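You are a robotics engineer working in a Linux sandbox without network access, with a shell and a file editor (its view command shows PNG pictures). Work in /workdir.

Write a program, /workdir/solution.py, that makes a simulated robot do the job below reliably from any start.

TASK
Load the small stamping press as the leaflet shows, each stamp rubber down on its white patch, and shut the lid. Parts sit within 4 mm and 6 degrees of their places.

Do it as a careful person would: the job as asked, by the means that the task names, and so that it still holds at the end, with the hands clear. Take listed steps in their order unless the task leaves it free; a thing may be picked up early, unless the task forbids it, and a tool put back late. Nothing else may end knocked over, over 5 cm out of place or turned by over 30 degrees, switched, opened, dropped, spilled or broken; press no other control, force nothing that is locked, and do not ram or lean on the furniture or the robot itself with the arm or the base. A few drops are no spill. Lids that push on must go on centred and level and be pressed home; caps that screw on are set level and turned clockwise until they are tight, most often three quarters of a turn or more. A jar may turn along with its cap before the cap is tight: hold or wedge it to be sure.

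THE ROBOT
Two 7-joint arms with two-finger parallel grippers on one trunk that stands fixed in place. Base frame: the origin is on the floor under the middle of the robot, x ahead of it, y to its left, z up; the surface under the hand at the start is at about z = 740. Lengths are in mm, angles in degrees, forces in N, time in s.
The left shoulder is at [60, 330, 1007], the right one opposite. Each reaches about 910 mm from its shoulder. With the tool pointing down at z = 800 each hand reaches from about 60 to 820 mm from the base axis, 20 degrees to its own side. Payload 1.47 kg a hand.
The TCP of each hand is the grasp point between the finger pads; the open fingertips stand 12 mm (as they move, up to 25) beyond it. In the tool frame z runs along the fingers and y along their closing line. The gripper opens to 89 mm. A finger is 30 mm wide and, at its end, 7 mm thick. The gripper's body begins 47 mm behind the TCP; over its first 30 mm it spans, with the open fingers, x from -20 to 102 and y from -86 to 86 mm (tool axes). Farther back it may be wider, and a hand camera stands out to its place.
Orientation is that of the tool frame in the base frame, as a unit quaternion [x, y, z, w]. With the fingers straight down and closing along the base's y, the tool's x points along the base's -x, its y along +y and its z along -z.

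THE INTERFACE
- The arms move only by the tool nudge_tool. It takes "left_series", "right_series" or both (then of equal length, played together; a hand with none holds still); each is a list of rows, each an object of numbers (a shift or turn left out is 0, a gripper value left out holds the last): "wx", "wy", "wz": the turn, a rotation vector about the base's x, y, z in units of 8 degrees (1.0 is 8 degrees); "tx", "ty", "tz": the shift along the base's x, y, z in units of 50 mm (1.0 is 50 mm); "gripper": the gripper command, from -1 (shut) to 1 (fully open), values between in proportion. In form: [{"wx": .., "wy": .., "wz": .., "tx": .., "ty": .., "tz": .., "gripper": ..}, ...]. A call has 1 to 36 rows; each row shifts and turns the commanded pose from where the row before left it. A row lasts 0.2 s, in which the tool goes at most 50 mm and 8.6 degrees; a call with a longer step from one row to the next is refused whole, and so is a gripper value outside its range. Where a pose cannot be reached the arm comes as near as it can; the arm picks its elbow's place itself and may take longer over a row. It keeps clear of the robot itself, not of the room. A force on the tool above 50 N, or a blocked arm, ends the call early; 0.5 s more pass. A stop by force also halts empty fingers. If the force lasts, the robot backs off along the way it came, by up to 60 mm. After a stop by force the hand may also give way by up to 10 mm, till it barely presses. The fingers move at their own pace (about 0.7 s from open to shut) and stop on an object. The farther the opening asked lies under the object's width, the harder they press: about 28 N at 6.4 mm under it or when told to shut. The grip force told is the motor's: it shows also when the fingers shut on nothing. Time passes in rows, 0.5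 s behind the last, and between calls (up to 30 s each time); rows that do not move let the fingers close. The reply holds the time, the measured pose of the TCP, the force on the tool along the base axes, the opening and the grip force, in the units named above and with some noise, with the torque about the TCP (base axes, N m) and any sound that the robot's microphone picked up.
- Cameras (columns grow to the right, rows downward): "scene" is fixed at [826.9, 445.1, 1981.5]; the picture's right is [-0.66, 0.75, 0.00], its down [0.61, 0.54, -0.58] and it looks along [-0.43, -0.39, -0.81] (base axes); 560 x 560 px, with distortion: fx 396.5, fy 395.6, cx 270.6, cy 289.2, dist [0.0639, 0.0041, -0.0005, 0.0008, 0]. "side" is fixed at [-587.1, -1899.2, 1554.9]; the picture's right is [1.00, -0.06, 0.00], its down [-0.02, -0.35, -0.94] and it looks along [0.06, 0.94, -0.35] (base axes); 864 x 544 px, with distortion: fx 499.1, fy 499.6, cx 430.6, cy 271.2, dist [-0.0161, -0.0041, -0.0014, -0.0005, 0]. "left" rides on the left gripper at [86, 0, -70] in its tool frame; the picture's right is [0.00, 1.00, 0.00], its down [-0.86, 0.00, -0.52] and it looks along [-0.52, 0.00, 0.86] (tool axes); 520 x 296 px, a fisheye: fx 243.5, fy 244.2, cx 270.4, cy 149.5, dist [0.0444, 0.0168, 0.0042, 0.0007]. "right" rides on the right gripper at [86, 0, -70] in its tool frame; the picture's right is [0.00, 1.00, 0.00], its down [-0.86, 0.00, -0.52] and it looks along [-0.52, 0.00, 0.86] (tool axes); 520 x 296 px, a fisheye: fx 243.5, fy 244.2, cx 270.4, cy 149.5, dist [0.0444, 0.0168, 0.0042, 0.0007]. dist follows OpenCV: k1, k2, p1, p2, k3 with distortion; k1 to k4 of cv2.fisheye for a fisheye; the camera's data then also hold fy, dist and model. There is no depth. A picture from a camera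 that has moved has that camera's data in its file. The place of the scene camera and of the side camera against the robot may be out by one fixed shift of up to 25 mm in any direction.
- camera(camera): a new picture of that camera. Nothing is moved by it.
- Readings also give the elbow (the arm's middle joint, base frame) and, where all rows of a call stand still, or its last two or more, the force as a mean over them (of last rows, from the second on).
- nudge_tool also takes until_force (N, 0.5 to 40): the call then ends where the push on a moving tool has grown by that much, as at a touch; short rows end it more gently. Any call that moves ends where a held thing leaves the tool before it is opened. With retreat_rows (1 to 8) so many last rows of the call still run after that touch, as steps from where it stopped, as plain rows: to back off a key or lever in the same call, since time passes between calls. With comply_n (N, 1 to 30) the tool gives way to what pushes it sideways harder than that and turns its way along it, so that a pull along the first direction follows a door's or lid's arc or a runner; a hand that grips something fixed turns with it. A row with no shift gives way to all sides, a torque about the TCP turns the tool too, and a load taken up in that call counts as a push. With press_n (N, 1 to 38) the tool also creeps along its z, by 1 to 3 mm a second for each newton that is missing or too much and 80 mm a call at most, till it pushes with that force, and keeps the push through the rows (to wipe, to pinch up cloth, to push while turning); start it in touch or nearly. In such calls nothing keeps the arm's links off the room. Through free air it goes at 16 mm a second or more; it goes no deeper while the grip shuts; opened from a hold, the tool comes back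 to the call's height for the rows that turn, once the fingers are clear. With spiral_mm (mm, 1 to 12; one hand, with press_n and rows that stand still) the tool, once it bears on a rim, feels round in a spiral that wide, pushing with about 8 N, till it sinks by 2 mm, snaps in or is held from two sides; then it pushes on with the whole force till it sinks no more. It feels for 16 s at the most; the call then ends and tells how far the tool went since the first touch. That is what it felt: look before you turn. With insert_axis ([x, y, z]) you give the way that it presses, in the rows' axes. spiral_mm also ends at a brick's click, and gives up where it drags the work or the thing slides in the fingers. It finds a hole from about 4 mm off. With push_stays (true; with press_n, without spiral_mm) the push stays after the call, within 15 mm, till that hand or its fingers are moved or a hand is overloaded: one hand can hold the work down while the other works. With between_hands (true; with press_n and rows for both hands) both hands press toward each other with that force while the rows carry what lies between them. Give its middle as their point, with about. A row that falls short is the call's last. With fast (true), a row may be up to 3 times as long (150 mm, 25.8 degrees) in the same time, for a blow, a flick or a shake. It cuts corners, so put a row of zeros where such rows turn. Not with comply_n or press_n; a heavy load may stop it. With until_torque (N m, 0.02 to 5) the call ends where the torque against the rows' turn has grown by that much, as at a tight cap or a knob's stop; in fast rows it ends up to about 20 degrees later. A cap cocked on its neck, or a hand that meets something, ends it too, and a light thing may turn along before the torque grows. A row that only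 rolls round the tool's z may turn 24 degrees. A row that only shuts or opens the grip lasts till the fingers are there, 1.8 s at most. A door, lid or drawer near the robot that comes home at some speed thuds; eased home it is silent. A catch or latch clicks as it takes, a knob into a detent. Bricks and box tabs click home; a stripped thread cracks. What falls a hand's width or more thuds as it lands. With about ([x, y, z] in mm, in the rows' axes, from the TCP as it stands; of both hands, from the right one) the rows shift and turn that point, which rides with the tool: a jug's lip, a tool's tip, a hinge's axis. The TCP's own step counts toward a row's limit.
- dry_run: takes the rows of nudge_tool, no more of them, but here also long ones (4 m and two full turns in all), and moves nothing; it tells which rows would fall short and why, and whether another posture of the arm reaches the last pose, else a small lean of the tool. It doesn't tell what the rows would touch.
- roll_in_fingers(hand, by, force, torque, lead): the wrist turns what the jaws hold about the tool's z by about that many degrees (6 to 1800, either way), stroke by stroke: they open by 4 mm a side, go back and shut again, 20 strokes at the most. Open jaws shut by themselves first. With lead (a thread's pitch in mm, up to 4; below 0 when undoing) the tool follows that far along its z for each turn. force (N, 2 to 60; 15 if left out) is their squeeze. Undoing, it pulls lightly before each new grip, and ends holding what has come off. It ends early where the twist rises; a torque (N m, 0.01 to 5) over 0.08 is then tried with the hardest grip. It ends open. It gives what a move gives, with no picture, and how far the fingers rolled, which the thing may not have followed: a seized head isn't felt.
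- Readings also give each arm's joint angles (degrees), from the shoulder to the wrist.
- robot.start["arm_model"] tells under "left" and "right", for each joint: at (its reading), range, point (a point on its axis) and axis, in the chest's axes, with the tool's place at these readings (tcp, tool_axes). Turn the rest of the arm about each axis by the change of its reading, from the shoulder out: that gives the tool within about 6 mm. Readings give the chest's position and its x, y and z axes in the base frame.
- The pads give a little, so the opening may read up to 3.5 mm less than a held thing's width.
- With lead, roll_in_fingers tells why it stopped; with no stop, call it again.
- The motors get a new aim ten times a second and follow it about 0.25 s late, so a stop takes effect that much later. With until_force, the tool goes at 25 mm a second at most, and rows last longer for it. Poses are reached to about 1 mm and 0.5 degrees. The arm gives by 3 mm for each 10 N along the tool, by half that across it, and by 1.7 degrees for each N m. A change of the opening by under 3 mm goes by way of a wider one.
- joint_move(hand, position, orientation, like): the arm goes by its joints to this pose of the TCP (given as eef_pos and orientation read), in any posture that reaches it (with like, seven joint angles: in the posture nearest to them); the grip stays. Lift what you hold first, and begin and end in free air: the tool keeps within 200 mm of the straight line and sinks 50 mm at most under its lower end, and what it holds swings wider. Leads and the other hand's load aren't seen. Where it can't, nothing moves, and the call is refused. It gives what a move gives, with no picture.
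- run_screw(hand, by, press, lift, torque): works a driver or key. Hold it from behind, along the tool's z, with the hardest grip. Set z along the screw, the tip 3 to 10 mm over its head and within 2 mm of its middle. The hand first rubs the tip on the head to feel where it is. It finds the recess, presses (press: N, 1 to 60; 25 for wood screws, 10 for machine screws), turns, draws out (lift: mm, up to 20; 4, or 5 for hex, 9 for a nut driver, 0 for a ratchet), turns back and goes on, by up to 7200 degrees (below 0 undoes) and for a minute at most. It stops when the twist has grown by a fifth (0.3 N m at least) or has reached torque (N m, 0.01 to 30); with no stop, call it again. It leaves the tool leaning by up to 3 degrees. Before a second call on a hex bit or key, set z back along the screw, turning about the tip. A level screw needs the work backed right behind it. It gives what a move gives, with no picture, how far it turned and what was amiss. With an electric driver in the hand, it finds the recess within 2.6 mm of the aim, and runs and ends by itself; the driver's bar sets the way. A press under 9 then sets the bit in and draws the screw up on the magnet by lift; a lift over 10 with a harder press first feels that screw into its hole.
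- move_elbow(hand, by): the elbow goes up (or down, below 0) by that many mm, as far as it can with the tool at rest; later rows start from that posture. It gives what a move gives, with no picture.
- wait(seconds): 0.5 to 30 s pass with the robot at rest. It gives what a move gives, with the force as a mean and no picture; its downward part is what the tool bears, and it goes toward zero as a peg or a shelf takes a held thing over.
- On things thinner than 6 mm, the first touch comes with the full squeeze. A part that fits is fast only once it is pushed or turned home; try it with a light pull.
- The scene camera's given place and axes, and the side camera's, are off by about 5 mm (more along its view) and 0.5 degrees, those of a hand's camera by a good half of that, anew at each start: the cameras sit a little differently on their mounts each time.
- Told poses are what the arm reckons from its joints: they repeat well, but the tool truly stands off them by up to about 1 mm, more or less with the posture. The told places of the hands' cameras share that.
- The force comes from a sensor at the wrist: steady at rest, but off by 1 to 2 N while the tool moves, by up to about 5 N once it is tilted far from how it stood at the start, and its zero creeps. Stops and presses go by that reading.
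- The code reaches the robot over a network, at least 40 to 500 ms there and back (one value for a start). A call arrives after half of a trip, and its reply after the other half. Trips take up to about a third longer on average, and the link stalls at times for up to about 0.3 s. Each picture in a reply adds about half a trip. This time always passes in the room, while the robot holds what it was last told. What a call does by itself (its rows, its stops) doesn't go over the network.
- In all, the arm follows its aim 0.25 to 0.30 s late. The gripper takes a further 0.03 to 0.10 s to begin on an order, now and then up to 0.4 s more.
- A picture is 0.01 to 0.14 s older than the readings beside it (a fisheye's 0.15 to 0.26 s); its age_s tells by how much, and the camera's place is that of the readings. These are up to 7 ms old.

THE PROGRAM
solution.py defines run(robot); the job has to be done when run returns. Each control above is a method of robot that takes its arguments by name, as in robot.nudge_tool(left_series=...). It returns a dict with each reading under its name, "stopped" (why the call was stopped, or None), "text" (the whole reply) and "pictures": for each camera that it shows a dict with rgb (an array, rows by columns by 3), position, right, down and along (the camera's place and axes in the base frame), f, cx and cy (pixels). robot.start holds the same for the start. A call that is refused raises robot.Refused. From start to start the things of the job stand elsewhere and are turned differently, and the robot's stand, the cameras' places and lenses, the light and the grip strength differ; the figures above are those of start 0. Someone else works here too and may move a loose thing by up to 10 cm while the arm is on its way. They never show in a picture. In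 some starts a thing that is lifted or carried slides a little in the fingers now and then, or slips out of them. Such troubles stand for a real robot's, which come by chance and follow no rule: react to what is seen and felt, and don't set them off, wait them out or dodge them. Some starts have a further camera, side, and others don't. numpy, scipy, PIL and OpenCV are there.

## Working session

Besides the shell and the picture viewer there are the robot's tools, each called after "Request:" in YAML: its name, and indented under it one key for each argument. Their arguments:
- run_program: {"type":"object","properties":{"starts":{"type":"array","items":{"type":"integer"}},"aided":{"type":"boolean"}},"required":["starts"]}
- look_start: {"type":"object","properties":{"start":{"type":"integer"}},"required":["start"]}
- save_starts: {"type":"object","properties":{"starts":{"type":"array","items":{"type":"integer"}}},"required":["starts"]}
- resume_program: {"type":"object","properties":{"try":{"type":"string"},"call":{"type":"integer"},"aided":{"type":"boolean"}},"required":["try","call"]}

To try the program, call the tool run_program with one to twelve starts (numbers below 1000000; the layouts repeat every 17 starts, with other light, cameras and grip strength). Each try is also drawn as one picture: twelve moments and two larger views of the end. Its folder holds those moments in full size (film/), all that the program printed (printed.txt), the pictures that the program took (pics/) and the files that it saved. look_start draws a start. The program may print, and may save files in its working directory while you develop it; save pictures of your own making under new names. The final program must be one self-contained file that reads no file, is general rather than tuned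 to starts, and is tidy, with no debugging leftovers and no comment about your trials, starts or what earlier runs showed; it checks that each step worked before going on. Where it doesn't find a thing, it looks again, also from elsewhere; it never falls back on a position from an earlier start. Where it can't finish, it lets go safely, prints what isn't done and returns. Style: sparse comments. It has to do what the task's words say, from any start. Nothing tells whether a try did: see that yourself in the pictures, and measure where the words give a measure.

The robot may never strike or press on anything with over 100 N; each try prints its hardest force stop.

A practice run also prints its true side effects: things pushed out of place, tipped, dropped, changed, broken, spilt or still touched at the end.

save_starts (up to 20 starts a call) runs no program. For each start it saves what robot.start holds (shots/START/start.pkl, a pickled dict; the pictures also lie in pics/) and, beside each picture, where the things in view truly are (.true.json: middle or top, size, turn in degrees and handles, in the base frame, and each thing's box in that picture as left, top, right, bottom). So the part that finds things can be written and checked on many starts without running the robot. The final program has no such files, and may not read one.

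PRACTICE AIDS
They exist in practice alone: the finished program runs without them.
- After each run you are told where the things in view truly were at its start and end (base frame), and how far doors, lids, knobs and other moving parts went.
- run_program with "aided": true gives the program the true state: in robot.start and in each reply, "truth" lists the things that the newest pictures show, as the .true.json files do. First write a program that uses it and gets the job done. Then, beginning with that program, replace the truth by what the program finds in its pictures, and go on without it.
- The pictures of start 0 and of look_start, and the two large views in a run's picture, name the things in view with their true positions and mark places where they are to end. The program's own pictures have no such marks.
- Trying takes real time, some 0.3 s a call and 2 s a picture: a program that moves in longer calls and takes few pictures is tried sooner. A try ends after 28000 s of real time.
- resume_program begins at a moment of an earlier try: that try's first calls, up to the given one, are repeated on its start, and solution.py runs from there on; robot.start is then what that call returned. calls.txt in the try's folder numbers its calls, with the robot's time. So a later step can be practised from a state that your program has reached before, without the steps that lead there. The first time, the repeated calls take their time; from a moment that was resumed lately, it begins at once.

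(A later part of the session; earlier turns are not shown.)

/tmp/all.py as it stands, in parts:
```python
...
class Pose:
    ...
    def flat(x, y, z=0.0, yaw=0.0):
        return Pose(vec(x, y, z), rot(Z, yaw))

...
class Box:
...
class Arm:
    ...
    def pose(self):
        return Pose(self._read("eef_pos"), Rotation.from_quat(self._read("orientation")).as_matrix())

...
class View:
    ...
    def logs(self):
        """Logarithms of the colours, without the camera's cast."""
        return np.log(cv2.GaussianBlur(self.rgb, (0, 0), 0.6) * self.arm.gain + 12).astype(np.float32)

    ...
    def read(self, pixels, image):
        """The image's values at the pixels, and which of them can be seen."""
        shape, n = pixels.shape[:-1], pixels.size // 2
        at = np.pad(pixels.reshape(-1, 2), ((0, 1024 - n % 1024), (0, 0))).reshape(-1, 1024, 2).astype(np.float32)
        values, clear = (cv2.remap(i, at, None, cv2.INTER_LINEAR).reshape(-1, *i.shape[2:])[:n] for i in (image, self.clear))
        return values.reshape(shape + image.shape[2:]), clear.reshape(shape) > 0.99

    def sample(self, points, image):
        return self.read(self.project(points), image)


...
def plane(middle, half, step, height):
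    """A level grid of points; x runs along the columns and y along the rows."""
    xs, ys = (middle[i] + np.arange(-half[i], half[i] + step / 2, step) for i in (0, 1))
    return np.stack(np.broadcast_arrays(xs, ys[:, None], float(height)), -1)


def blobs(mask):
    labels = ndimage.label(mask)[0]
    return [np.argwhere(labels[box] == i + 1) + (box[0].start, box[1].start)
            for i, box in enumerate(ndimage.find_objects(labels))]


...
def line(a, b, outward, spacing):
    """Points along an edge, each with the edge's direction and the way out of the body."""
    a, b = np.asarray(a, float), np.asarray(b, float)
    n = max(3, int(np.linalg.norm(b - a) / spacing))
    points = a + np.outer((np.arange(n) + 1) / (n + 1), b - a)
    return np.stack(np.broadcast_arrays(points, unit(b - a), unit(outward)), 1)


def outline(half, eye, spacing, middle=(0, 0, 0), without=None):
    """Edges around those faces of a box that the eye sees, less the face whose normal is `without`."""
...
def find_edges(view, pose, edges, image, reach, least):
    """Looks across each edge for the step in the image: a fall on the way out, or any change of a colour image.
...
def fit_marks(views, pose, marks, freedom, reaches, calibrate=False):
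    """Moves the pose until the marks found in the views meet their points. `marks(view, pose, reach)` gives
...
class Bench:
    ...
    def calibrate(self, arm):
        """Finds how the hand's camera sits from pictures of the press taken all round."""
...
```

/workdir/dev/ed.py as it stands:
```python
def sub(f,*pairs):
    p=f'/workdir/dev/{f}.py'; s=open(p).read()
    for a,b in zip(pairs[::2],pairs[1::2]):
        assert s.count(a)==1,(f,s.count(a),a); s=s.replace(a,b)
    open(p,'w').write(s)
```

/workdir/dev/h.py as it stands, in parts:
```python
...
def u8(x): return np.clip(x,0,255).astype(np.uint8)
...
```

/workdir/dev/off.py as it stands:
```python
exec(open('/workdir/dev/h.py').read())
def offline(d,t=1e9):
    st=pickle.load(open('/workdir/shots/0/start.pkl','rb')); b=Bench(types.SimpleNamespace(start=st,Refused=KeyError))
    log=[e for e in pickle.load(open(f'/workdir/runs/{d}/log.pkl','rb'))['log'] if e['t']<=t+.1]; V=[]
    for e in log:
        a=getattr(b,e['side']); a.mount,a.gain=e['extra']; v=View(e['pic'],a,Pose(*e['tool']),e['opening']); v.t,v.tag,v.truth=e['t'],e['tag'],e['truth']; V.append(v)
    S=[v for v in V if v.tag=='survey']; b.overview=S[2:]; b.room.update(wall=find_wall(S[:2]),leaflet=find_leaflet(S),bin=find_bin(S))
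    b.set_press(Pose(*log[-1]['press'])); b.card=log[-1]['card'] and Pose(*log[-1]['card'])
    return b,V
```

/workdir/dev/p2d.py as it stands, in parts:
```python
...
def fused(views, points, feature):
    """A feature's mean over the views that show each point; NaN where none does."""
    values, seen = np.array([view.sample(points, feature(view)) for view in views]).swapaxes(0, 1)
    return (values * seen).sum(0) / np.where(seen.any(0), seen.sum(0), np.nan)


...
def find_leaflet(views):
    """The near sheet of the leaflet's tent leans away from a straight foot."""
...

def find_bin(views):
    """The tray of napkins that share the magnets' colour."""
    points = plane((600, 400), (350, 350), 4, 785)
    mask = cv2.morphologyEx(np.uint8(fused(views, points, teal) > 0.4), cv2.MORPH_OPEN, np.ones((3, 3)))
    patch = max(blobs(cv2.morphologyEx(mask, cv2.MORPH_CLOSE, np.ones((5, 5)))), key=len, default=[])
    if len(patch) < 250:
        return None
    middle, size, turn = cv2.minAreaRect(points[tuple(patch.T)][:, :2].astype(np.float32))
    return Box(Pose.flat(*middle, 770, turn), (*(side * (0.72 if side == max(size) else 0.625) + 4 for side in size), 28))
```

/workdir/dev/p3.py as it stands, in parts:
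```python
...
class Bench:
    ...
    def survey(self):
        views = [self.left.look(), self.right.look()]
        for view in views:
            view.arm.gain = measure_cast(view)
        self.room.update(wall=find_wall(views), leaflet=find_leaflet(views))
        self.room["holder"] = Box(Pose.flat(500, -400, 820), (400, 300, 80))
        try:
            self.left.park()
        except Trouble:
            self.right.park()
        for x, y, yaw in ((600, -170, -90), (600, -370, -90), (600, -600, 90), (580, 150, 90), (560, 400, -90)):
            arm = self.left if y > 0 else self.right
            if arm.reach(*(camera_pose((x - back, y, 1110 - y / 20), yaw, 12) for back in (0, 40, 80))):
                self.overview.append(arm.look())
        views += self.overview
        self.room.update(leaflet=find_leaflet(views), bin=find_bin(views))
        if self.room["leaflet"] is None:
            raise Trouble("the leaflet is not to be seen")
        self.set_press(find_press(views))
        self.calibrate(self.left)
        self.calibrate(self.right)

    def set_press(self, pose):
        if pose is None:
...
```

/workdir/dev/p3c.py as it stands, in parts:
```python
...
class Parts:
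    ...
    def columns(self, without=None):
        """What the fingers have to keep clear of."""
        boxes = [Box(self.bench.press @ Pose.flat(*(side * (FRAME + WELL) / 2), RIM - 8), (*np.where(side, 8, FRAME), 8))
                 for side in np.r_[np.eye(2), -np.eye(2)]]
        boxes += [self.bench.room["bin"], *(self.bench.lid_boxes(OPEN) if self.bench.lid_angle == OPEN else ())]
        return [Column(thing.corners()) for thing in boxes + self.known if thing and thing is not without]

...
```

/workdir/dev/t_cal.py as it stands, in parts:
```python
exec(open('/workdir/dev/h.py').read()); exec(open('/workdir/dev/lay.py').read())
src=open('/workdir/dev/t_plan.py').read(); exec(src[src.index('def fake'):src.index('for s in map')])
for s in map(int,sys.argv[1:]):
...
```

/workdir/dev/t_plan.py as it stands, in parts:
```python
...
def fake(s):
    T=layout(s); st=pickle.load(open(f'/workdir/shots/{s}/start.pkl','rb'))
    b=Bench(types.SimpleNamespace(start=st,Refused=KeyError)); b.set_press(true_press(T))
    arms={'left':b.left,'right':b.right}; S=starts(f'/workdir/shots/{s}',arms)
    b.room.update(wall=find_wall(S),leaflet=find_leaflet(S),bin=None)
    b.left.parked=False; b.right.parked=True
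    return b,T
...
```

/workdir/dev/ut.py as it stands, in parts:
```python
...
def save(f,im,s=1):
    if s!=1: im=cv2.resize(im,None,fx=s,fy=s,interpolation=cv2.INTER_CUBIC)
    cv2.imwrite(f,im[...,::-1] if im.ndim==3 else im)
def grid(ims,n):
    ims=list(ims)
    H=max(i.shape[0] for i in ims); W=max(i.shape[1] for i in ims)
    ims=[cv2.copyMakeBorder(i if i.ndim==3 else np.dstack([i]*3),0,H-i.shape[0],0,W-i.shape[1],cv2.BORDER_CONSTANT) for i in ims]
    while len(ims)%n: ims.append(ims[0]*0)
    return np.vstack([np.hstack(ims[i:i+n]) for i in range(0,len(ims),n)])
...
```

View /workdir/v/a.png

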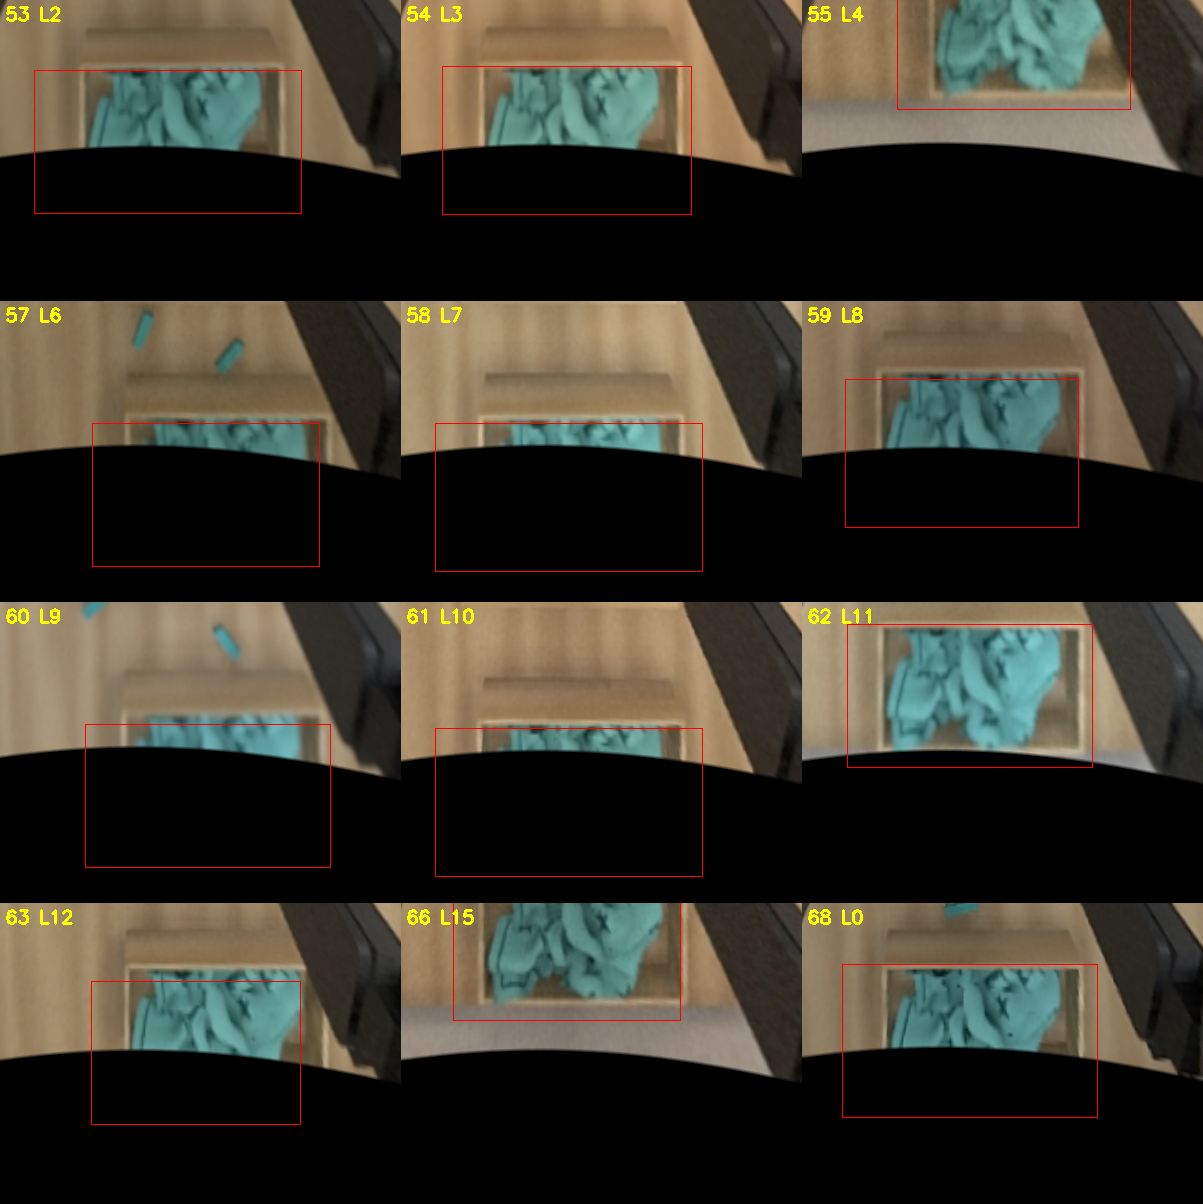

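```bash
cd /workdir; sed -n 428,470p dev/p1.py; cat dev/p2a.py; sed -n 1,135p dev/p2.py
```

```text
        return q[..., :2] * (t * np.polyval(np.r_[self.dist[::-1], 1], t * t) / r)[..., None] * self.focal + self.centre

    def ray(self, pixels):
        flat = (np.asarray(pixels, float) - self.centre) / self.focal
        t = r = np.linalg.norm(flat, axis=-1, keepdims=True) + 1e-9
        for _ in range(8):
            t = r / np.polyval(np.r_[self.dist[::-1], 1], t * t)
        return np.concatenate([flat / r * np.sin(t), np.cos(t)], -1) @ self.camera().R.T

    def onto(self, pixels, height):
        rays, eye = self.ray(pixels), self.camera().p
        return eye + rays * (height - eye[2]) / np.minimum(rays[..., 2:], -1e-3)

    @cached_property
    def clear(self):
        """1 where the picture is not hidden by the hand's own fingers."""
        mask = np.ones(self.rgb.shape[:2], np.uint8)
        inner, tip = self.opening / 2 - 0.5, tip_reach(self.opening) + 1
        for sign in (-1, 1):
            for width, near, far in ((9, tip - 14, tip), (16, tip - 44, tip - 11), (22, tip - 75, tip - 44)):
                grid = np.mgrid[-16:16:3j, inner:inner + width:3j, near:far:4j].reshape(3, -1).T * (1, sign, 1)
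                cv2.fillConvexPoly(mask, cv2.convexHull(np.int32(self.project(self.tool @ grid))), 0)
        return cv2.erode(mask, np.ones((3, 3)), borderValue=0).astype(np.float32)

    @cached_property
    def logs(self):
        """Logarithms of the colours, without the camera's cast."""
        return np.log(cv2.GaussianBlur(self.rgb, (0, 0), 0.6) * self.arm.gain + 12).astype(np.float32)

    @cached_property
    def hue(self):
        """Red over green and blue over green."""
        return self.logs[..., ::2] - self.logs[..., 1:2]

    def read(self, pixels, image):
        """The image's values at the pixels, and which of them can be seen."""
        shape, n = pixels.shape[:-1], pixels.size // 2
        at = np.pad(pixels.reshape(-1, 2), ((0, 1024 - n % 1024), (0, 0))).reshape(-1, 1024, 2).astype(np.float32)
        values, clear = (cv2.remap(i, at, None, cv2.INTER_LINEAR).reshape(-1, *i.shape[2:])[:n] for i in (image, self.clear))
        return values.reshape(shape + image.shape[2:]), clear.reshape(shape) > 0.99

    def sample(self, points, image):
        return self.read(self.project(points), image)


def ramp(value, low, high):
    return np.clip((value - low) / (high - low), 0, 1).astype(np.float32)


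def wooden(view):
    return (np.abs(view.hue - (0.18, -0.29)) < (0.1, 0.14)).all(-1).astype(np.float32)


def grey(view):
    return ramp(np.linalg.norm(view.hue - (0.01, -0.04), axis=-1), 0.2, 0.12)


def teal(view):
    return ramp(view.hue[..., 1] - 0.35 * view.hue[..., 0], 0.03, 0.2) * ramp(view.hue[..., 0], -0.1, -0.3)


def red(view):
    return ramp(view.hue[..., 0], 0.3, 0.6) * ramp(view.hue[..., 1], -0.4, -0.25)


def lilac(view):
    return ramp(view.hue.min(-1), 0.0, 0.1)


def plane(middle, half, step, height):
    """A level grid of points; x runs along the columns and y along the rows."""
    xs, ys = (middle[i] + np.arange(-half[i], half[i] + step / 2, step) for i in (0, 1))
    return np.stack(np.broadcast_arrays(xs, ys[:, None], float(height)), -1)


def blobs(mask):
    labels = ndimage.label(mask)[0]
    return [np.argwhere(labels[box] == i + 1) + (box[0].start, box[1].start)
            for i, box in enumerate(ndimage.find_objects(labels))]


def measure_cast(view):
    """Channel gains that give the table its usual colour."""
    colours, seen = view.sample(plane((520, 0), (280, 550), 8, TABLE), view.rgb)
    r, g, b = colours[seen].T
    wood = np.median(colours[seen][(r > 1.06 * g) & (g > 1.15 * b) & (g > 40)], axis=0)
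    return vec(1.21, 1, 0.725) * wood[1] / wood


def nudged(pose, change):
    return pose @ Pose(change[:3], rot(change[3:6], 1))


def line(a, b, outward, spacing):
    """Points along an edge, each with the edge's direction and the way out of the body."""
    a, b = np.asarray(a, float), np.asarray(b, float)
    n = max(3, int(np.linalg.norm(b - a) / spacing))
    points = a + np.outer((np.arange(n) + 1) / (n + 1), b - a)
    return np.stack(np.broadcast_arrays(points, unit(b - a), unit(outward)), 1)


def outline(half, eye, spacing, middle=(0, 0, 0), without=None):
    """Edges around those faces of a box that the eye sees, less the face whose normal is `without`."""
    half, eye = np.asarray(half, float), eye - middle
    faces = [s * axis for axis in (X, Y, Z) for s in (-1, 1)]
    shown = [eye @ f > np.abs(f) @ half and not np.array_equal(f, without) for f in faces]
    edges = [np.zeros((0, 3, 3))]
    for (f, f_shown), (g, g_shown) in itertools.permutations(zip(faces, shown), 2):
        if f_shown and not g_shown and f @ g == 0:
            centre, run = middle + (f + g) * half, np.cross(f, g) * half
            edges.append(line(centre - run, centre + run, g, spacing))
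    return np.concatenate(edges)


def find_edges(view, pose, edges, image, reach, least):
    """Looks across each edge for the step in the image: a fall on the way out, or any change of a colour image.
    Returns the edge points that have one, the pixels found and the picture's normals there."""
    at = view.project(pose @ edges[:, 0])
    along, out = (view.project(pose @ (edges[:, 0] + 0.5 * edges[:, i])) - at for i in (1, 2))
    along /= np.linalg.norm(along, axis=1, keepdims=True) + 1e-9
    normal = along[:, ::-1] * (1, -1)
    normal *= np.where((normal * out).sum(1) < 0, -1, 1)[:, None]
    offsets = np.arange(-reach - 1.5, reach + 1.6, 0.5)
    pixels = (at[:, None, None] + offsets[:, None, None] * normal[:, None, None]
              + np.arange(-1.5, 2)[:, None] * along[:, None, None])
    values, seen = view.read(pixels, image)
    profile = values.mean(2)
    step = profile[:, :-4] - profile[:, 4:]
    step, offsets = np.linalg.norm(step, axis=2) if step.ndim == 3 else step, offsets[2:-2]
    peak = (step[:, 1:-1] >= step[:, :-2]) & (step[:, 1:-1] > step[:, 2:])
    liking = np.where(peak, step[:, 1:-1], 0) * np.exp(-0.7 * (offsets[1:-1] / reach) ** 2)
    rows, k = np.arange(len(at)), liking.argmax(1) + 1
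    before, top, after = (step[rows, k + i] for i in (-1, 0, 1))
    offset = offsets[k] + 0.25 * (before - after) / np.minimum(before - 2 * top + after, -1e-6)
    visible = seen.all((1, 2))
    good = visible & (top > least) & (liking.max(1) > 0)
    return edges[good, 0], (at + offset[:, None] * normal)[good], normal[good], visible.sum()


def fit_marks(views, pose, marks, freedom, reaches, calibrate=False):
    """Moves the pose until the marks found in the views meet their points. `marks(view, pose, reach)` gives
    results as of find_edges. Returns the pose and the share of the visible marks that agree with it."""
    arm, start, change = views[0].arm, pose, np.zeros(6)
    spread = np.r_[np.maximum(freedom, 1e-3), [2, 2, 3.5, 0.3, 0.3, 0.3] if calibrate else []]
    for reach in reaches:
        found = [(view, *result) for view in views for result in marks(view, pose, reach)]

        def misses(x):
            moved, mount = nudged(start, x), x[6:] if calibrate else None
            return np.concatenate([((view.project(moved @ points, mount) - pixels) * normals).sum(1)
                                   for view, points, pixels, normals, _ in found])

        def residuals(scaled):
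            miss = misses(scaled * spread) / max(0.5, reach / 4)
            return np.r_[np.sign(miss) * np.sqrt(np.log1p(miss ** 2)), scaled]

        x = np.r_[change, arm.mount if calibrate else []]
        x = least_squares(residuals, x / spread, max_nfev=12).x * spread
        change, pose = x[:6], nudged(start, x)
        if calibrate:
            arm.mount = x[6:]
    return pose, (np.abs(misses(x)) < 1.2).sum() / max(12, sum(f[-1] for f in found))


# ---------------------------------------------------------------- finding the press

FRAME, WELL, RIM, FLOOR = vec(91, 115), vec(75, 99), 758.0, 744.0
DOT = vec(-83, -107, RIM)


def spot_dot(view, pose, reach):
    patch = pose @ plane(DOT, (7 + reach, 7 + reach), 0.5, RIM)
    weight, seen = view.sample(patch, red(view))
    if not seen.all() or not 25 < weight.sum() / 4 < 160:
        return np.zeros((0, 3)), np.zeros((0, 2)), np.zeros((0, 2)), 0
    middle = view.project((patch * weight[..., None]).sum((0, 1)) / weight.sum())
    return np.tile(DOT, (12, 1)), np.tile(middle, (12, 1)), np.tile(np.eye(2), (6, 1)), 12
```

```bash
cd /workdir; cat > /tmp/c.py <<'E'
exec(open('/workdir/dev/off.py').read())
b,V=offline('034_start68')
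ims=[]
for z in (785,795,805):
    for v in (V[-1],V[-2],b.overview[-2]):
        pts=plane((620,550),(125,85),0.5,z)
        im=np.dstack([v.sample(pts,v.rgb[...,i])[0] for i in range(3)]); im=gam(u8(im),.8).copy()
        for y in (490,610): cv2.line(im,(0,int((y-465)*2)),(500,int((y-465)*2)),(255,0,0))
        for x in (520,720): cv2.line(im,(int((x-495)*2),0),(int((x-495)*2),340),(255,0,0))
        ims.append(im)
save('v/a.png',grid(ims,3))
E
python3 /tmp/c.py
```

```text
(no output)
```

View /workdir/v/a.png

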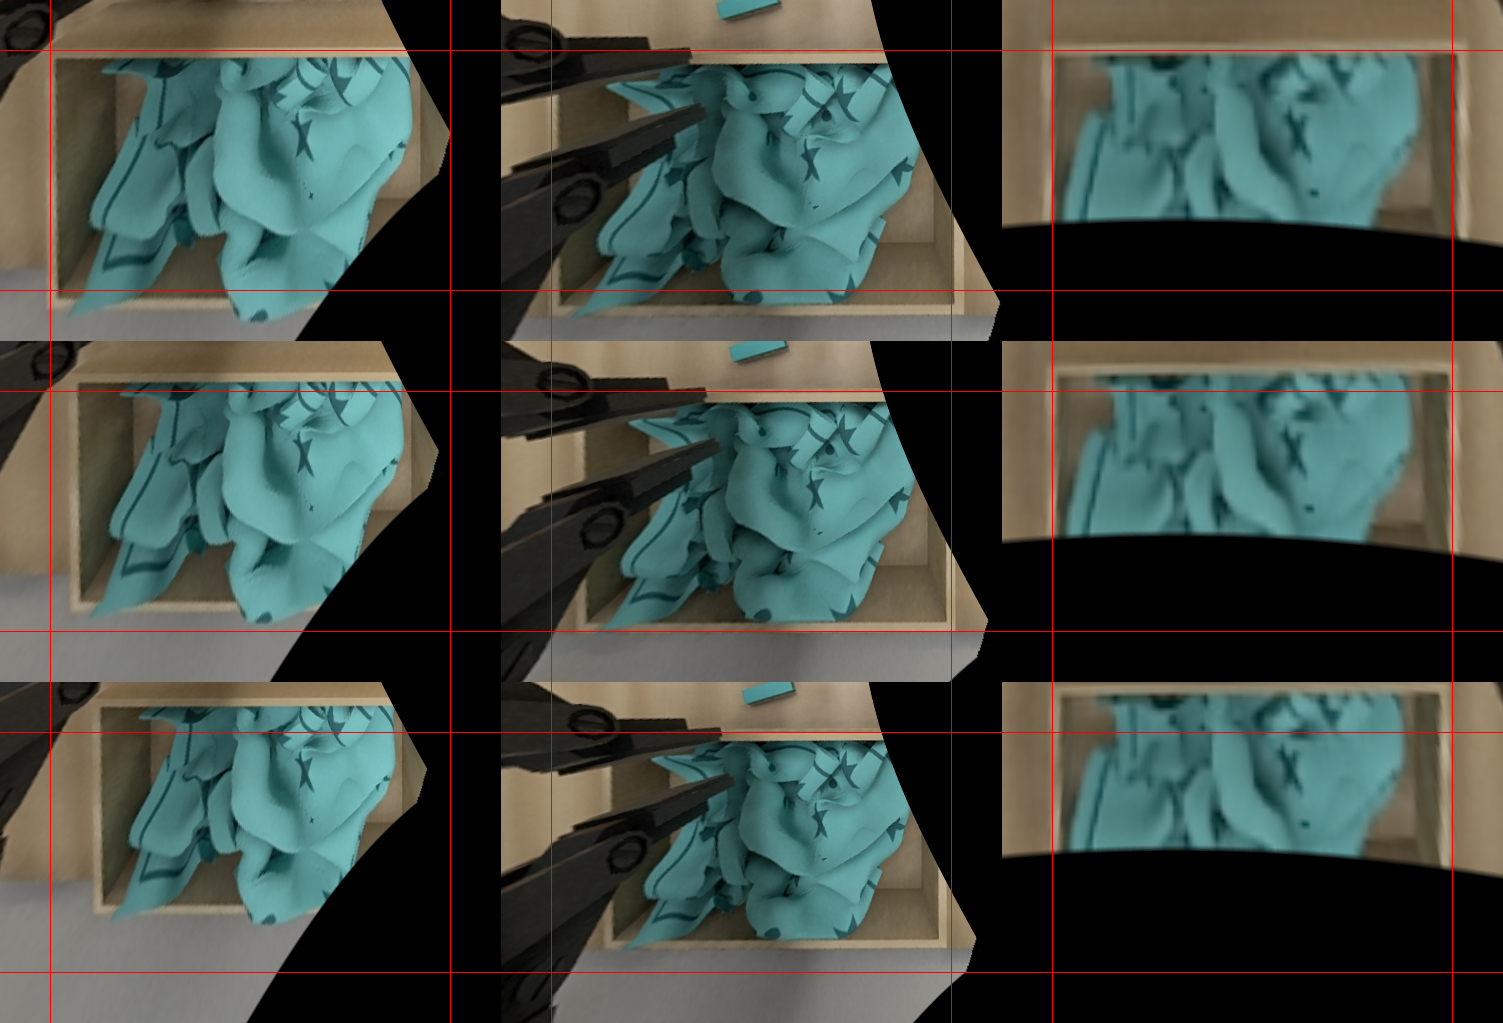

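```bash
cd /workdir; cat > /tmp/e.py <<'E'
exec(open('/workdir/dev/ed.py').read())
s=open('/workdir/dev/p2d.py').read(); i=s.index('def find_bin')
s=s[:i]+'''def find_tray(views):
    """The tray of napkins that share the magnets' colour. Its rim is lighter than what it holds."""
    def marks(view, pose, reach):
        return [find_edges(view, pose, outline((104, 61, 0), Z, 8), -view.logs[..., 0], reach, 0.15)]

    points = plane((600, 400), (350, 350), 4, 781)
    mask = cv2.morphologyEx(np.uint8(fused(views, points, teal) > 0.4), cv2.MORPH_OPEN, np.ones((3, 3)))
    patch = max(blobs(cv2.morphologyEx(mask, cv2.MORPH_CLOSE, np.ones((5, 5)))), key=len, default=[])
    if len(patch) < 250:
        return None
    middle, size, turn = cv2.minAreaRect(points[tuple(patch.T)][:, :2].astype(np.float32))
    napkins = Pose.flat(*middle, 781, turn + 90 * (size[1] > size[0]))
    rim, share = max((fit_marks(views, napkins @ Pose.flat(x, y), marks, (15, 15, 0, 0, 0, 4), (8, 4, 2))
                      for x in (-16, 0, 16) for y in (-8, 8)), key=lambda fit: fit[1])
    TRACE("tray", None, rim.p, rim.yaw, share)
    return Box((rim if share > 0.3 else napkins) + -Z * 16, (110, 67, 25))
'''
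open('/workdir/dev/p2d.py','w').write(s)
sub('p3','''        self.room.update(leaflet=find_leaflet(views), bin=find_bin(views))
''','''        self.room["leaflet"] = find_leaflet(views)
''','''        self.calibrate(self.right)
''','''        self.calibrate(self.right)
        self.room["tray"] = find_tray([view for view in views if view.arm is self.left])
''')
s=open('/workdir/dev/p3c.py').read().replace('room["bin"]','room["tray"]'); open('/workdir/dev/p3c.py','w').write(s)
s=open('/workdir/dev/off.py').read().replace('bin=find_bin(S)','tray=find_tray([v for v in S if v.arm is b.left])'); open('/workdir/dev/off.py','w').write(s)
s=open('/workdir/dev/t_plan.py').read().replace('bin=None','tray=None'); open('/workdir/dev/t_plan.py','w').write(s)
E
python3 /tmp/e.py; grep -n '"bin"\|find_bin' dev/p*.py; sh mk.sh dev/x3.py; cat dev/h.py | head -20
cat > /tmp/b.py <<'E'
exec(open('/workdir/dev/off.py').read())
import glob
def TRACE(tag,a,*r):
    if tag=='tray': print(r,end=' ')
for d in sorted(glob.glob('runs/03[24]_start*')):
    t0=time.time(); b,V=offline(d[5:],200)
    bx=b.room['tray']; s=int(d.split('start')[1]); bd=[t for v in V for t in (v.truth or []) if 'stamp board' in t['name']]
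    print(s,s%17,bx and bd and (bx.pose.p-bd[0]['centre'])[:2], round(time.time()-t0,1))
E
python3 /tmp/b.py
```

```text
import sys,pickle,glob,time,types
sys.path.insert(0,'/workdir/dev')
from ut import save,grid,gam
import os
PARTS=[f for f in ('p1','p2a','p2','p2c','p2d','p2e','p3','p3b','p3c') if os.path.exists(f'/workdir/dev/{f}.py')]
exec(compile(''.join(open(f'/workdir/dev/{f}.py').read() for f in PARTS),'/tmp/all.py','exec'))
open('/tmp/all.py','w').write(''.join(open(f'/workdir/dev/{f}.py').read() for f in PARTS))
def TRACE(*a): pass
np.set_printoptions(suppress=True,precision=2,linewidth=200)
def loadrun(d):
    D=pickle.load(open(d+'/log.pkl','rb'))
    arms={s:types.SimpleNamespace(side=s,mount=np.zeros(6),gain=np.ones(3)) for s in ('left','right')}
    views=[]
    for e in D['log']:
        v=View(e['pic'],arms[e['side']],Pose(*e['tool']),e['opening']); v.tag=e['tag']; v.extra=e.get('extra'); v.truth=e['truth']; views.append(v)
    T={}
    for t in list(D['truth'])+[t for e in D['log'] for t in (e['truth'] or [])]: T.setdefault((t['name'],tuple(t['centre'])),t)
    return arms,views,list(T.values())
def named(T,n): return [t for t in T if n in t['name']]
def true_press(T):
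(array([620.72, 555.58, 781.  ]), 179.70324450013993, np.float64(0.8958333333333334)) 53 2 [ 10.72 255.58] 0.7
(array([617.17, 553.32, 781.  ]), 179.76740157645446, np.float64(0.7815126050420168)) 54 3 [  7.17 253.32] 0.7
(array([667.39, 454.55, 781.  ]), -179.9492192247752, np.float64(0.6073619631901841)) 55 4 [  7.39 254.55] 0.8
(array([669.72, 606.42, 781.  ]), -179.42298869065257, np.float64(0.9672131147540983)) 57 6 [  9.72 256.42] 0.6
(array([621.02, 607.55, 781.  ]), 179.7830103277429, np.float64(0.8958333333333334)) 58 7 [ 11.02 257.55] 0.7
(array([620.52, 559.9 , 781.  ]), 179.610231947048, np.float64(0.864)) 59 8 [ 10.52 259.9 ] 0.7
(array([667.72, 604.8 , 781.  ]), 178.82622615041387, np.float64(0.8028169014084507)) 60 9 [  7.72 254.8 ] 0.8
(array([620.35, 612.1 , 781.  ]), -179.60363010465295, np.float64(0.9891304347826086)) 61 10 [ 10.35 262.1 ] 0.7
(array([621.61, 508.23, 781.  ]), -179.89353711138386, np.float64(0.7806451612903226)) 62 11 [ 11.61 258.23] 0.7
(array([668.1 , 559.66, 781.  ]), 179.40931097208266, np.float64(0.7083333333333334)) 63 12 [  8.1  259.66] 0.8
(array([618.56, 459.54, 781.  ]), 179.76766549429485, np.float64(0.7105263157894737)) 66 15 [  8.56 259.54] 0.8
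(array([624.26, 553.49, 781.  ]), 179.3884266959793, np.float64(0.8585858585858586)) 68 0 [ 14.26 253.49] 0.7
(array([671.22, 559.1 , 781.  ]), -179.6261765109273, np.float64(0.8245614035087719)) 69 1 [ 11.22 259.1 ] 0.8
(array([628.76, 557.82, 781.  ]), 178.73479455700365, np.float64(0.5793650793650794)) 70 2 [ 18.76 257.82] 0.8
(array([668.81, 454.86, 781.  ]), -179.51286707985173, np.float64(0.5272727272727272)) 72 4 [  8.81 254.86] 0.7
(array([670.99, 462.75, 781.  ]), -179.8442660776671, np.float64(0.6666666666666666)) 73 5 [ 10.99 262.75] 0.6
(array([675.18, 613.5 , 781.  ]), -179.4000712589895, np.float64(0.984375)) 74 6 [ 15.18 263.5 ] 0.6
(array([621.21, 509.57, 781.  ]), 179.79798143911142, np.float64(0.630057803468208)) 79 11 [ 11.21 259.57] 0.7
(array([619.83, 557.48, 781.  ]), 179.89998286785635, np.float64(0.8)) 81 13 [  9.83 257.48] 0.7
```

```bash
cd /workdir; for s in 69 72 73 74 79 81; do echo "== $s"; grep -E "sits a magnet|put|miss|lost" runs/034_start$s/trace.txt | sed -E 's/\|[a-z ]{6} hand\[[^]]*\] y-?[0-9]+ t[0-9]+//g; s/ +/ /g; s/sits a magnet/S/' | cut -c1-110 | awk '{ if ($2=="S") printf "[%s S %s %s ov%s%s] ", $1,$3,$4,$6,(NF>6? " T:"$9" "$10" "$11" "$12" "$NF:""); else if ($2=="put") {sub(/\] \[.*/,"]"); printf "\n%s ",$0} else printf "\n%s ",$0}'; echo; done | cut -c1-260
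```

```text
== 69

400 put [ 0.3 0. -0.1] [405 S 1.9 0.26 ov-0.63] 
443 put [-0.4 0.1 -0.3] [447 S 2.1 1.0 ov-0.20] 
480 put [-0.1 0.2 -0.1] [485 S 1.3 0.43 ov-0.72] 
521 put [-0.1 -0.7 -1.4] [525 S 2.4 0.73 ov0.54] [529 S 1.4 0.35 ov-0.20] [529 S 1.3 0.80 ov0.39] [529 S 1.2 0.22 ov0.03] [529 S 2.6 0.86 ov0.67] 
569 put [-0.4 -0.2 -1.4] 
615 put [ 0.4 -0.2 -1.2] 
656 put [-0. -0.5 0.3] 
702 put [-0.1 -0.6 -0.6] 
750 put [-0.4 -0.1 0.3] 
791 put [ 0.1 0.5 -0.3] [800 S 0.68 0.18 ov-0.21] [800 S 0.80 0.95 ov0.42] [800 S 0.24 0.29 ov0.30] [800 S 1.9 0.80 ov0.76] 
== 72

435 put [-0.4 -0. -0.1] [440 S 2.2 0.36 ov-0.47] 
490 put [ 0.8 1. -0.9] [495 S 1.9 0.20 ov-0.63] 
543 put [-0.2 1.2 0.1] [548 S 2.6 0.37 ov-0.67 T:-17. 750. ] y0 t0] 
594 put [ 0.3 -0.5 -0. ] [599 S 1.2 0.39 ov-0.73] [606 S 1.6 0.12 ov-0.03] [606 S 1.2 0.40 ov0.05] [606 S 1.3 0.11 ov-0.59] [606 S 2.6 0.13 ov0.68] 
649 put [-0.4 -0.4 -1. ] 
694 put [ 0.1 0. -0.9] 
744 put [-0.3 -0.3 -0.5] 
800 put [0.8 0.9 0. ] 
844 put [-0.4 -0.4 -0.9] 
891 put [ 0.1 0.1 -1. ] [902 S 1.5 0.07 ov-0.01] [902 S 0.53 0.20 ov-0.09] [902 S 1.5 0.36 ov-0.45] [902 S 1.7 0.28 ov0.72] 
== 73

410 put [ 0.3 -0.2 -0.4] 
459 put [ 0.4 -0.4 -1.5] [464 S 2.2 0.08 ov-0.42] 
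494 miss the fingers got no hold of a magnet  
537 put [-0.4 0.1 -0.4] 
583 put [-0.1 0.2 -1.5] [588 S 1.1 0.14 ov-0.08] 
625 put [ 0.1 -0.1 1.1] 
668 put [-0.3 -1. 0.3] [672 S 3.0 0.51 ov-0.76] [678 S 1.7 0.78 ov-1.1] 
722 put [ 0.7 -0.2 -1.4] 
759 put [0.2 0. 6.6] 
810 put [ 0.3 0.8 -1.8] 
860 put [ 0.2 0. -0.2] [865 S 0.88 0.16 ov-0.39 T:[ 45.5 -63. 753. t0] [870 S 3.7 0.09 ov-0.60] [877 S 3.6 0.32 ov0.28] [877 S 1.6 0.20 ov-0.08] [877 S 1.1 0.46 ov-0.90] [877 S 1.2 0.15 ov-0.39] 
917 put [ 0.2 -0.3 -1.1] [922 S 3.1 0.21 ov-0.70] [930 S 1.5 0.15 ov-0.05] [935 S 1.3 0.33 ov-0.10] [935 S 0.99 0.28 ov-0.55] [935 S 1.1 0.11 ov0.30] [935 S 3.7 0.12 ov-0.77] [942 S 2.9 0.42 ov-0.02] 
983 put [-0. 0.3 -2.3] 
1014 lost None l o14.4 |butter [-132.5 -209. 744. ] y-180 t180 
1015 miss the butterfly stamp slipped from the fingers  
1062 put [-0.3 0.3 -1.3] 
1118 put [-0.5 0. -0.8] 
1169 put [ 0.1 0.1 -1. ] 
1221 put [ 0. 0.4 -1.4] 
1272 put [ 0.1 -0.5 -1.9] [1283 S 1.4 0.43 ov-0.09] [1283 S 0.95 0.56 ov-0.66] [1283 S 0.79 0.20 ov-0.44] [1283 S 3.7 0.20 ov-0.70] [1290 S 3.9 0.40 ov0.38] 
1331 put [ 0.3 -0.4 -0.8] [1336 S 2.4 0.27 ov-0.11 T:[-42.5 68. 753. ] t0] [1342 S 1.1 0.54 ov-0.16] [1342 S 0.75 0.52 ov-0.39] [1342 S 0.58 0.16 ov-0.02] [1342 S 2.4 0.11 ov-0.20] 
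== 74

489 put [-0. 0.2 0.3] [495 S 1.3 0.21 ov-0.44] 
543 put [-1. 0.3 -0.8] [549 S 1.6 0.30 ov-0.40] 
595 put [ 0.5 0.6 -0. ] [601 S 0.97 0.28 ov-0.72] 
649 put [-0.8 -0.4 0.3] 
705 put [-0.5 0.3 0.3] [711 S 0.92 0.58 ov-0.21] [717 S 1.3 0.67 ov0.29] [717 S 1.0 0.36 ov0.48] [717 S 0.30 0.13 ov-0.12] [717 S 0.35 0.43 ov0.27] 
771 put [-0.6 -0.5 -1.9] 
832 put [ 1. -0.2 -0.5] 
889 put [ 0.4 0.5 -0.9] 
957 put [-0.4 -0.2 -0.6] 
1024 put [ 0.3 -0.1 -0.8] 
1073 miss the fingers got no hold of the heart stamp  
1158 put [ 0. 0.4 -1.4] [1171 S 1.5 0.48 ov0.34] [1171 S 0.89 0.09 ov0.47] [1171 S 0.28 0.21 ov-0.11] [1171 S 0.25 0.28 ov0.18] 
== 79

495 put [ 0.3 -0.3 -0.6] [500 S 1.3 0.59 ov-0.35] 
544 put [-0.2 -0.6 -0.1] [549 S 1.4 0.68 ov-0.32] 
585 put [0.1 0.6 4.4] 
628 put [-1. -0.2 0.2] [633 S 1.1 0.22 ov-0.69] 
666 put [-0.3 0.2 0.4] [670 S 1.3 0.30 ov-0.30 T:[ 45.2 29.8 753. t0] [675 S 1.1 0.15 ov1.0] [675 S 1.0 0.14 ov1.1] [675 S 2.1 0.31 ov0.20] [675 S 1.8 0.37 ov0.78] 
718 put [ 0.1 -0.6 -1. ] 
762 put [-0.3 0.2 -1. ] 
813 put [-0.2 -0.5 -1.4] 
891 put [-0.1 -0.1 -0.9] 
938 put [-0.5 -0.7 -1.2] 
987 put [ 0.3 0.2 -0.9] [996 S 0.67 0.23 ov-0.04] [996 S 0.53 0.11 ov0.12] [996 S 2.5 0.30 ov-0.14] [996 S 2.1 0.26 ov0.59] 
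== 81

437 put [-0.3 -0.2 1. ] [442 S 0.72 0.49 ov-0.22 T:[-42.4 70. 753. ] t0] 
493 put [ 0.4 -0.6 3.5] 
493 lost None l o0.0 
496 miss a magnet slipped from the fingers  
537 put [-0.6 -0.2 0.4] [542 S 1.9 0.12 ov-0.61] 
566 miss the fingers got no hold of a magnet  
586 miss the fingers got no hold of a magnet  
634 put [-0.1 0.4 -0.7] 
684 put [ 0.4 0.5 -0.6] [689 S 2.7 0.13 ov-0.67] 
733 put [ 0.1 -0.8 -2.2] 
783 put [ 0.1 -0.1 -0.3] [788 S 0.75 0.39 ov-0.40 T:[ 46.1 -62. 753. t0] [794 S 1.7 0.08 ov0.31] [794 S 0.47 0.10 ov0.42] [794 S 1.4 0.12 ov0.35] [794 S 0.66 0.16 ov0.24] 
846 put [ 0.2 0. -2. ] 
906 put [ 0.5 -0.8 -1.4] 
963 put [ 0. 1. -1.] 
1024 put [ 0.2 0.3 -1.1] 
1080 put [ 0.1 -0.1 -1.1] 
1137 put [-0. -0.1 -1.5] [1148 S 2.1 0.15 ov0.26] [1148 S 0.56 0.23 ov0.59] [1148 S 1.7 0.25 ov0.35] [1148 S 0.87 0.36 ov0.52] 
```

```bash
cd /workdir; cat dev/t_drift.py; python3 dev/t_drift.py runs/034_start73 runs/034_start70 2>&1 | cut -c1-250 | head -50; sed -n 75,209p dev/p2c.py
```

```text
exec(open('/workdir/dev/h.py').read())
for d in sys.argv[1:]:
    D=pickle.load(open(d+'/log.pkl','rb'))['log']; last={}; print(d); P=None
    for e in D:
        if not e['card'] or not e['truth']: continue
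        out=''
        if named(e['truth'],'stamping press'): P=true_press(e['truth'])
        for t in e['truth']:
            if 'size' not in t or P is None: continue
            p=P.inv@vec(*t['centre']); n=t['name'][:4]
            if n not in('lila','magn','teal','smal') or np.abs(p[:2]).max()>100 or p[2]>757: continue
            if n=='teal': n='m%d'%(1+np.argmin([np.linalg.norm(p-CORNERED@pl.pose.p) for pl in PLACES[:4]]))
            k=vec(*t['centre'][:2])
            if n not in last or np.abs(last[n]-k).max()>1.1: out+=f' {n} {p[0]:.1f},{p[1]:.1f}'; last[n]=k
        if out: print(f"  {e['t']:.0f} {e['tag']}",out)
runs/034_start73
  373 close_views  smal 3.5,0.0 lila -18.5,-18.0 magn -0.5,0.0
  464 fill  m1 -41.5,69.0
  588 fill  m2 11.5,69.0
  672 fill  m3 45.5,27.0
  865 fill  m4 45.5,-63.0
runs/034_start70
  383 close_views  smal 3.5,0.0 lila -17.2,-17.4 magn -0.5,0.9
  491 fill  m1 -44.7,69.2
  541 fill  m2 11.3,69.1
  592 fill  m3 45.0,27.7
  636 fill  m4 46.6,-62.3
  886 fill  m2 10.2,73.1
  1212 look_over  m2 11.5,73.0
        turn = wrap(other.yaw - pose.yaw)
        return pose @ Pose.flat(0, 0, 0, turn - wrap(turn, self.symmetry))

    @staticmethod
    def doubt(views, pose):
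        return 0.0


class Stamp(Kind):
    def __init__(self, name, shape, grips, symmetry, colour, ink, white=()):
        super().__init__(f"the {name} stamp", shape, grips, symmetry)
        self.colour = vec(*colour)
        self.body = paint([self.shape], self.half, 8)
        self.ink = paint(ink, self.half, 8) & ~paint(white, self.half, 8)
        self.edges = [contour_edges(mask, self.half[0], 8, 4, 1.5) for mask in (self.body, self.ink)]
        self.patch = contour_edges(paint([1.06 * self.shape], self.half, 8), self.half[0], 8, -4, 2)

    @staticmethod
    def features(view):
        return np.dstack([view.logs.mean(2), 1.5 * view.hue])

    @cache
    def template(self, step):
        rgb = np.where(self.ink[..., None], self.colour, np.where(self.body[..., None], vec(215, 212, 200), vec(150, 120, 90)))
        logs = np.log(cv2.GaussianBlur(rgb, (0, 0), 5 * step) + 12)
        weight = cv2.dilate(self.body, cv2.getStructuringElement(cv2.MORPH_ELLIPSE, (25, 25)))
        return np.dstack([logs.mean(2), 1.5 * (logs[..., ::2] - logs[..., 1:2]), weight]).astype(np.float32)

    def marks(self, view, pose, reach):
        white = view.rgb.min(2)
        return [find_edges(view, pose, self.edges[0], white, reach, 8),
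                find_edges(view, pose, self.edges[1], -white, reach, 8)]

    def patch_marks(self, view, pose, reach):
        return [find_edges(view, pose, self.patch, -view.hue.min(-1), reach, 0.03)]


class Magnet(Kind):
    least_match, rolls, tip_gap = 0.5, (0, 90, -90), 3.0

    @staticmethod
    def features(view):
        red, _, blue = np.moveaxis(view.rgb * view.arm.gain, 2, 0)
        return (np.maximum(blue - red, 0) / 60).astype(np.float32)

    def spot(self, view, near, radius, step):
        """A faint match, as at the edge of the green mat, counts less."""
        face, teal_face = plane((0, 0), (14, 2), 2, 4), self.features(view)
        found = [(score * float(ramp(view.sample(pose @ face, teal_face)[0].mean(), 0, 0.5)), pose)
                 for score, pose in super().spot(view, near, radius, step)]
        return sorted((f for f in found if f[0] > self.least_match), key=lambda f: -f[0])

    @cache
    def template(self, step):
        body = paint([self.shape * (1, 0.75)], self.half, 8)
        weight = cv2.dilate(body, cv2.getStructuringElement(cv2.MORPH_ELLIPSE, (81, 81)))
        return np.dstack([cv2.GaussianBlur(body.astype(np.float32), (0, 0), 12), weight]).astype(np.float32)

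    def marks(self, view, pose, reach):
        """Only the teal face that points up shows clearly."""
        side = np.sign(pose.R[2, 1])
        edges = (outline((19.7, 5.75, 4), Z * 100, 1.5) if abs(pose.R[2, 1]) < 0.7
                 else outline((19.7, 6, 2.3), Y * side * 100, 1.5, Z * 1.5))
        return [find_edges(view, pose, edges, self.features(view), reach, 0.1)]

    @staticmethod
    def doubt(views, pose):
        """How far the upright faces of a magnet on its side differ from teal top and bare metal underside."""
        total = 0.0
        for view in views:
            sight = unit(view.camera().p - pose.p) @ pose.R[:, 2]
            if abs(pose.R[2, 1]) > 0.7 and abs(sight) > 0.15:
                hue, _ = view.sample(pose @ plane((0, 0), (16, 2), 2, 4 * np.sign(sight)), view.hue)
                total += np.sign(sight) * (ramp(hue[..., 0], -0.3, 0.0).mean() - 0.5) * 0.2
        return total


def heart_shape():
    t = np.arange(0, 360, 6)
    return 0.69 * np.c_[16 * sin(t) ** 3, 13 * cos(t) - 5 * cos(2 * t) - 2 * cos(3 * t) - cos(4 * t)] + (0, 1.7)


def star_shape(*radii):
    t = 90 + np.arange(0, 360, 72 // len(radii))
    return np.c_[cos(t), sin(t)] * np.tile(radii, 5)[:, None]


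def thank_you():
    stems = [(-27.2, -4.7, 3), (-22.5, -4.7, 4.7), (-18.6, -4.7, 1.4), (-15.8, -4.4, -1.6), (-12.2, -4.7, 1.2),
             (-8.4, -4.7, 1.9), (-4.5, -4.7, 1.4), (-0.8, -4.7, 4.7), (16.7, -3.6, 0.8), (20.3, -3.6, 0.8),
             (23.7, -4.2, 1.9), (27.7, -4.7, 1.9)]
    strokes = [(-28.5, 1.4, -25, 1.4, 0.9), (-22, 1, -19, 1.4, 1), (-16, 1.3, -12.5, 1.5, 0.9), (-16, -1.4, -12, -1.1, 0.8),
               (-16, -4.4, -12, -4.2, 0.8), (-8, 1, -5, 1.4, 1), (0, -1.6, 3.5, 1.7, 0.9), (1.2, -1.2, 4, -4.7, 1.7),
               (9.6, 1.9, 12.3, -4.2, 1.7), (14.6, 1.9, 11, -6.8, 0.9), (17, 1.5, 20, 1.5, 0.9),
               (17, -4.3, 20, -4.3, 0.9), (24, -4.3, 27, -3.8, 1)]
    return [bar(x, low, x, high, 1.8) for x, low, high in stems] + [bar(*s) for s in strokes]


STAR = Stamp("star", star_shape(16), range(18, 180, 36), 72, (110, 55, 140), [star_shape(14.1, 6.3)])
BUTTERFLY = Stamp("butterfly", mirrored((16.9, 13), (17, 2), (11, -13)), (90,), 360, (55, 90, 165),
                  [ellipse(s * x, y, r, r) for s in (-1, 1) for x, y, r in ((7.4, 4.6, 6.8), (5.6, -4.9, 5.1))])
DAISY = Stamp("daisy", ellipse(0, 0, 20, 20), range(0, 180, 30), 45, (195, 120, 35),
              [ellipse(11.7 * cos(t), 11.7 * sin(t), 6.3, 4.2, t) for t in range(0, 360, 45)] + [ellipse(0, 0, 9, 9)],
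              [np.r_[ellipse(0, 0, 5.6, 5.6)[[*range(36), 0]], ellipse(0, 0, 4.1, 4.1)[[*range(36), 0]]]])
GREETING = Stamp("greeting", mirrored((33, 9), (33, -9)), (90,), 360, (35, 35, 35), thank_you())
LEAF = Stamp("leaf", mirrored((0, 20), (7, 12), (10, 0), (7, -12), (0, -20)), (14, 166), 180, (55, 115, 55),
             [ellipse(0, 0, 7.5, 17.4)], [bar(0, -18, 0, 18, 1), bar(-8, 0, 8, 0, 0.8)])
HEART = Stamp("heart", mirrored((8, 12.5), (13, 6.3), (10.7, -2.8), (0, -12.5)), (90,), 360, (185, 45, 75), [heart_shape()])
MAGNET = Magnet("a magnet", mirrored((20, 6), (20, -6)), (90, 0), 180)


def crossing(views, points):
    """Where the lines of sight to the points come nearest each other, and how near."""
    eyes = [view.camera().p for view in views]
    across = [np.eye(3) - np.outer(d, d) for d in (unit(point - eye) for point, eye in zip(points, eyes))]
    middle = np.linalg.solve(sum(across), sum(a @ eye for a, eye in zip(across, eyes)))
    return middle, 2 * np.linalg.norm(across[0] @ (middle - eyes[0]))


def locate(views, kind, guess, radius):
    """The part's full pose from two close views, or None."""
    pairs = []
    for (s, a), (t, b) in itertools.product(*(kind.spot(view, guess.p, radius, 1.25)[:4] for view in views)):
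        top, gap = crossing(views, [a.p + 4 * Z, b.p + 4 * Z])
        if gap < 7 and TABLE - 6 < top[2] < TABLE + 40 and abs(wrap(a.yaw - b.yaw, min(kind.symmetry, 180))) < 25:
            pairs.append((s + t - np.linalg.norm(top - guess.p) / 100, Pose(top - 4 * Z, (a if s > t else b).R)))
    for _, pose in sorted(pairs, key=lambda f: -f[0])[:3]:
        starts = [pose @ Pose(np.zeros(3), rot(Z, turn)) for turn in ((0, 180) if kind is GREETING else (0,))]
        starts += [pose @ Pose(vec(0, np.sign(roll) * 1.5, -2), rot(X, roll)) for roll in kind.rolls if roll]
        fits = [fit_marks(views, start, kind.marks, (5, 5, 6, 1 if kind is MAGNET else 10, 12, 10), (8, 4, 2, 2))
                for start in starts]
        pose, share = max(fits, key=lambda f: f[1] - kind.doubt(views, f[0]))
        if share > kind.least_fit:
            return kind.like(pose, guess), share
    return None
```

```bash
cd /workdir; for s in 68 69 70 72 73 74 79 81; do echo -n "$s: "; grep -E " card " runs/034_start$s/trace.txt | sed -E 's/ +/ /g; s/r o[0-9.]+//' | cut -c1-100 | tr '\n' ' '; echo; done; python3 dev/t_drift.py runs/034_start{68,69,72,74,79,81} | grep -E "runs|lila" | cut -c1-100
```

```text
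68: 379 card [-17.6 -16.2 -0. ] 0.12  398 card [-17.9 -17.7 -0. ] 0.13  
69: 325 card [-17.8 -16.4 0. ] 0.20  341 card [-18. -16.8 0. ] 0.23  531 card [-17.8 -18. 0. ] 0.16  
70: 346 card [-17.8 -16.4 0. ] 0.12  362 card [-17.9 -17.5 0. ] 0.15  645 card [-17.6 -17.7 -0. ] 0.18  
72: 358 card [-17.8 -15.6 -0. ] 0.19  375 card [-17.9 -17.1 -0. ] 0.18  608 card [-17.8 -18.3 0. ] 0.05  
73: 336 card [-18.3 -16.8 -0. ] 0.17  351 card [-18.4 -17.4 -0. ] 0.16  946 card [-18.2 -18.1 -0. ] 0.13  
74: 399 card [-17.8 -16.4 0. ] 0.09  418 card [-17.8 -17.8 0. ] 0.16  721 card [-18.1 -17.9 0. ] 0.06  
79: 418 card [-17.7 -16.8 -0. ] 0.22  433 card [-17.9 -17.3 -0. ] 0.22  678 card [-17.9 -17.5 -0. ] 0.21  
81: 359 card [-17.9 -15.9 -0. ] 0.13  376 card [-18. -17.7 -0. ] 0.05  797 card [-17.3 -17.7 -0. ] 0.25  
runs/034_start68
  417 close_views  smal 3.5,0.0 lila -18.4,-18.1 magn -1.0,0.4
runs/034_start69
  363 close_views  smal 3.5,0.0 lila -18.2,-16.6 magn -1.5,0.7
runs/034_start72
  397 close_views  smal 3.5,-0.0 lila -17.9,-17.3 magn 0.3,-0.1
runs/034_start74
  438 close_views  smal 3.5,0.0 lila -18.2,-18.3 magn -0.5,0.1
runs/034_start79
  455 close_views  smal 3.5,-0.0 lila -17.8,-17.1 magn -0.9,0.9
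runs/034_start81
  398 close_views  smal 3.5,0.0 lila -17.9,-17.3 magn -0.1,-0.1
```

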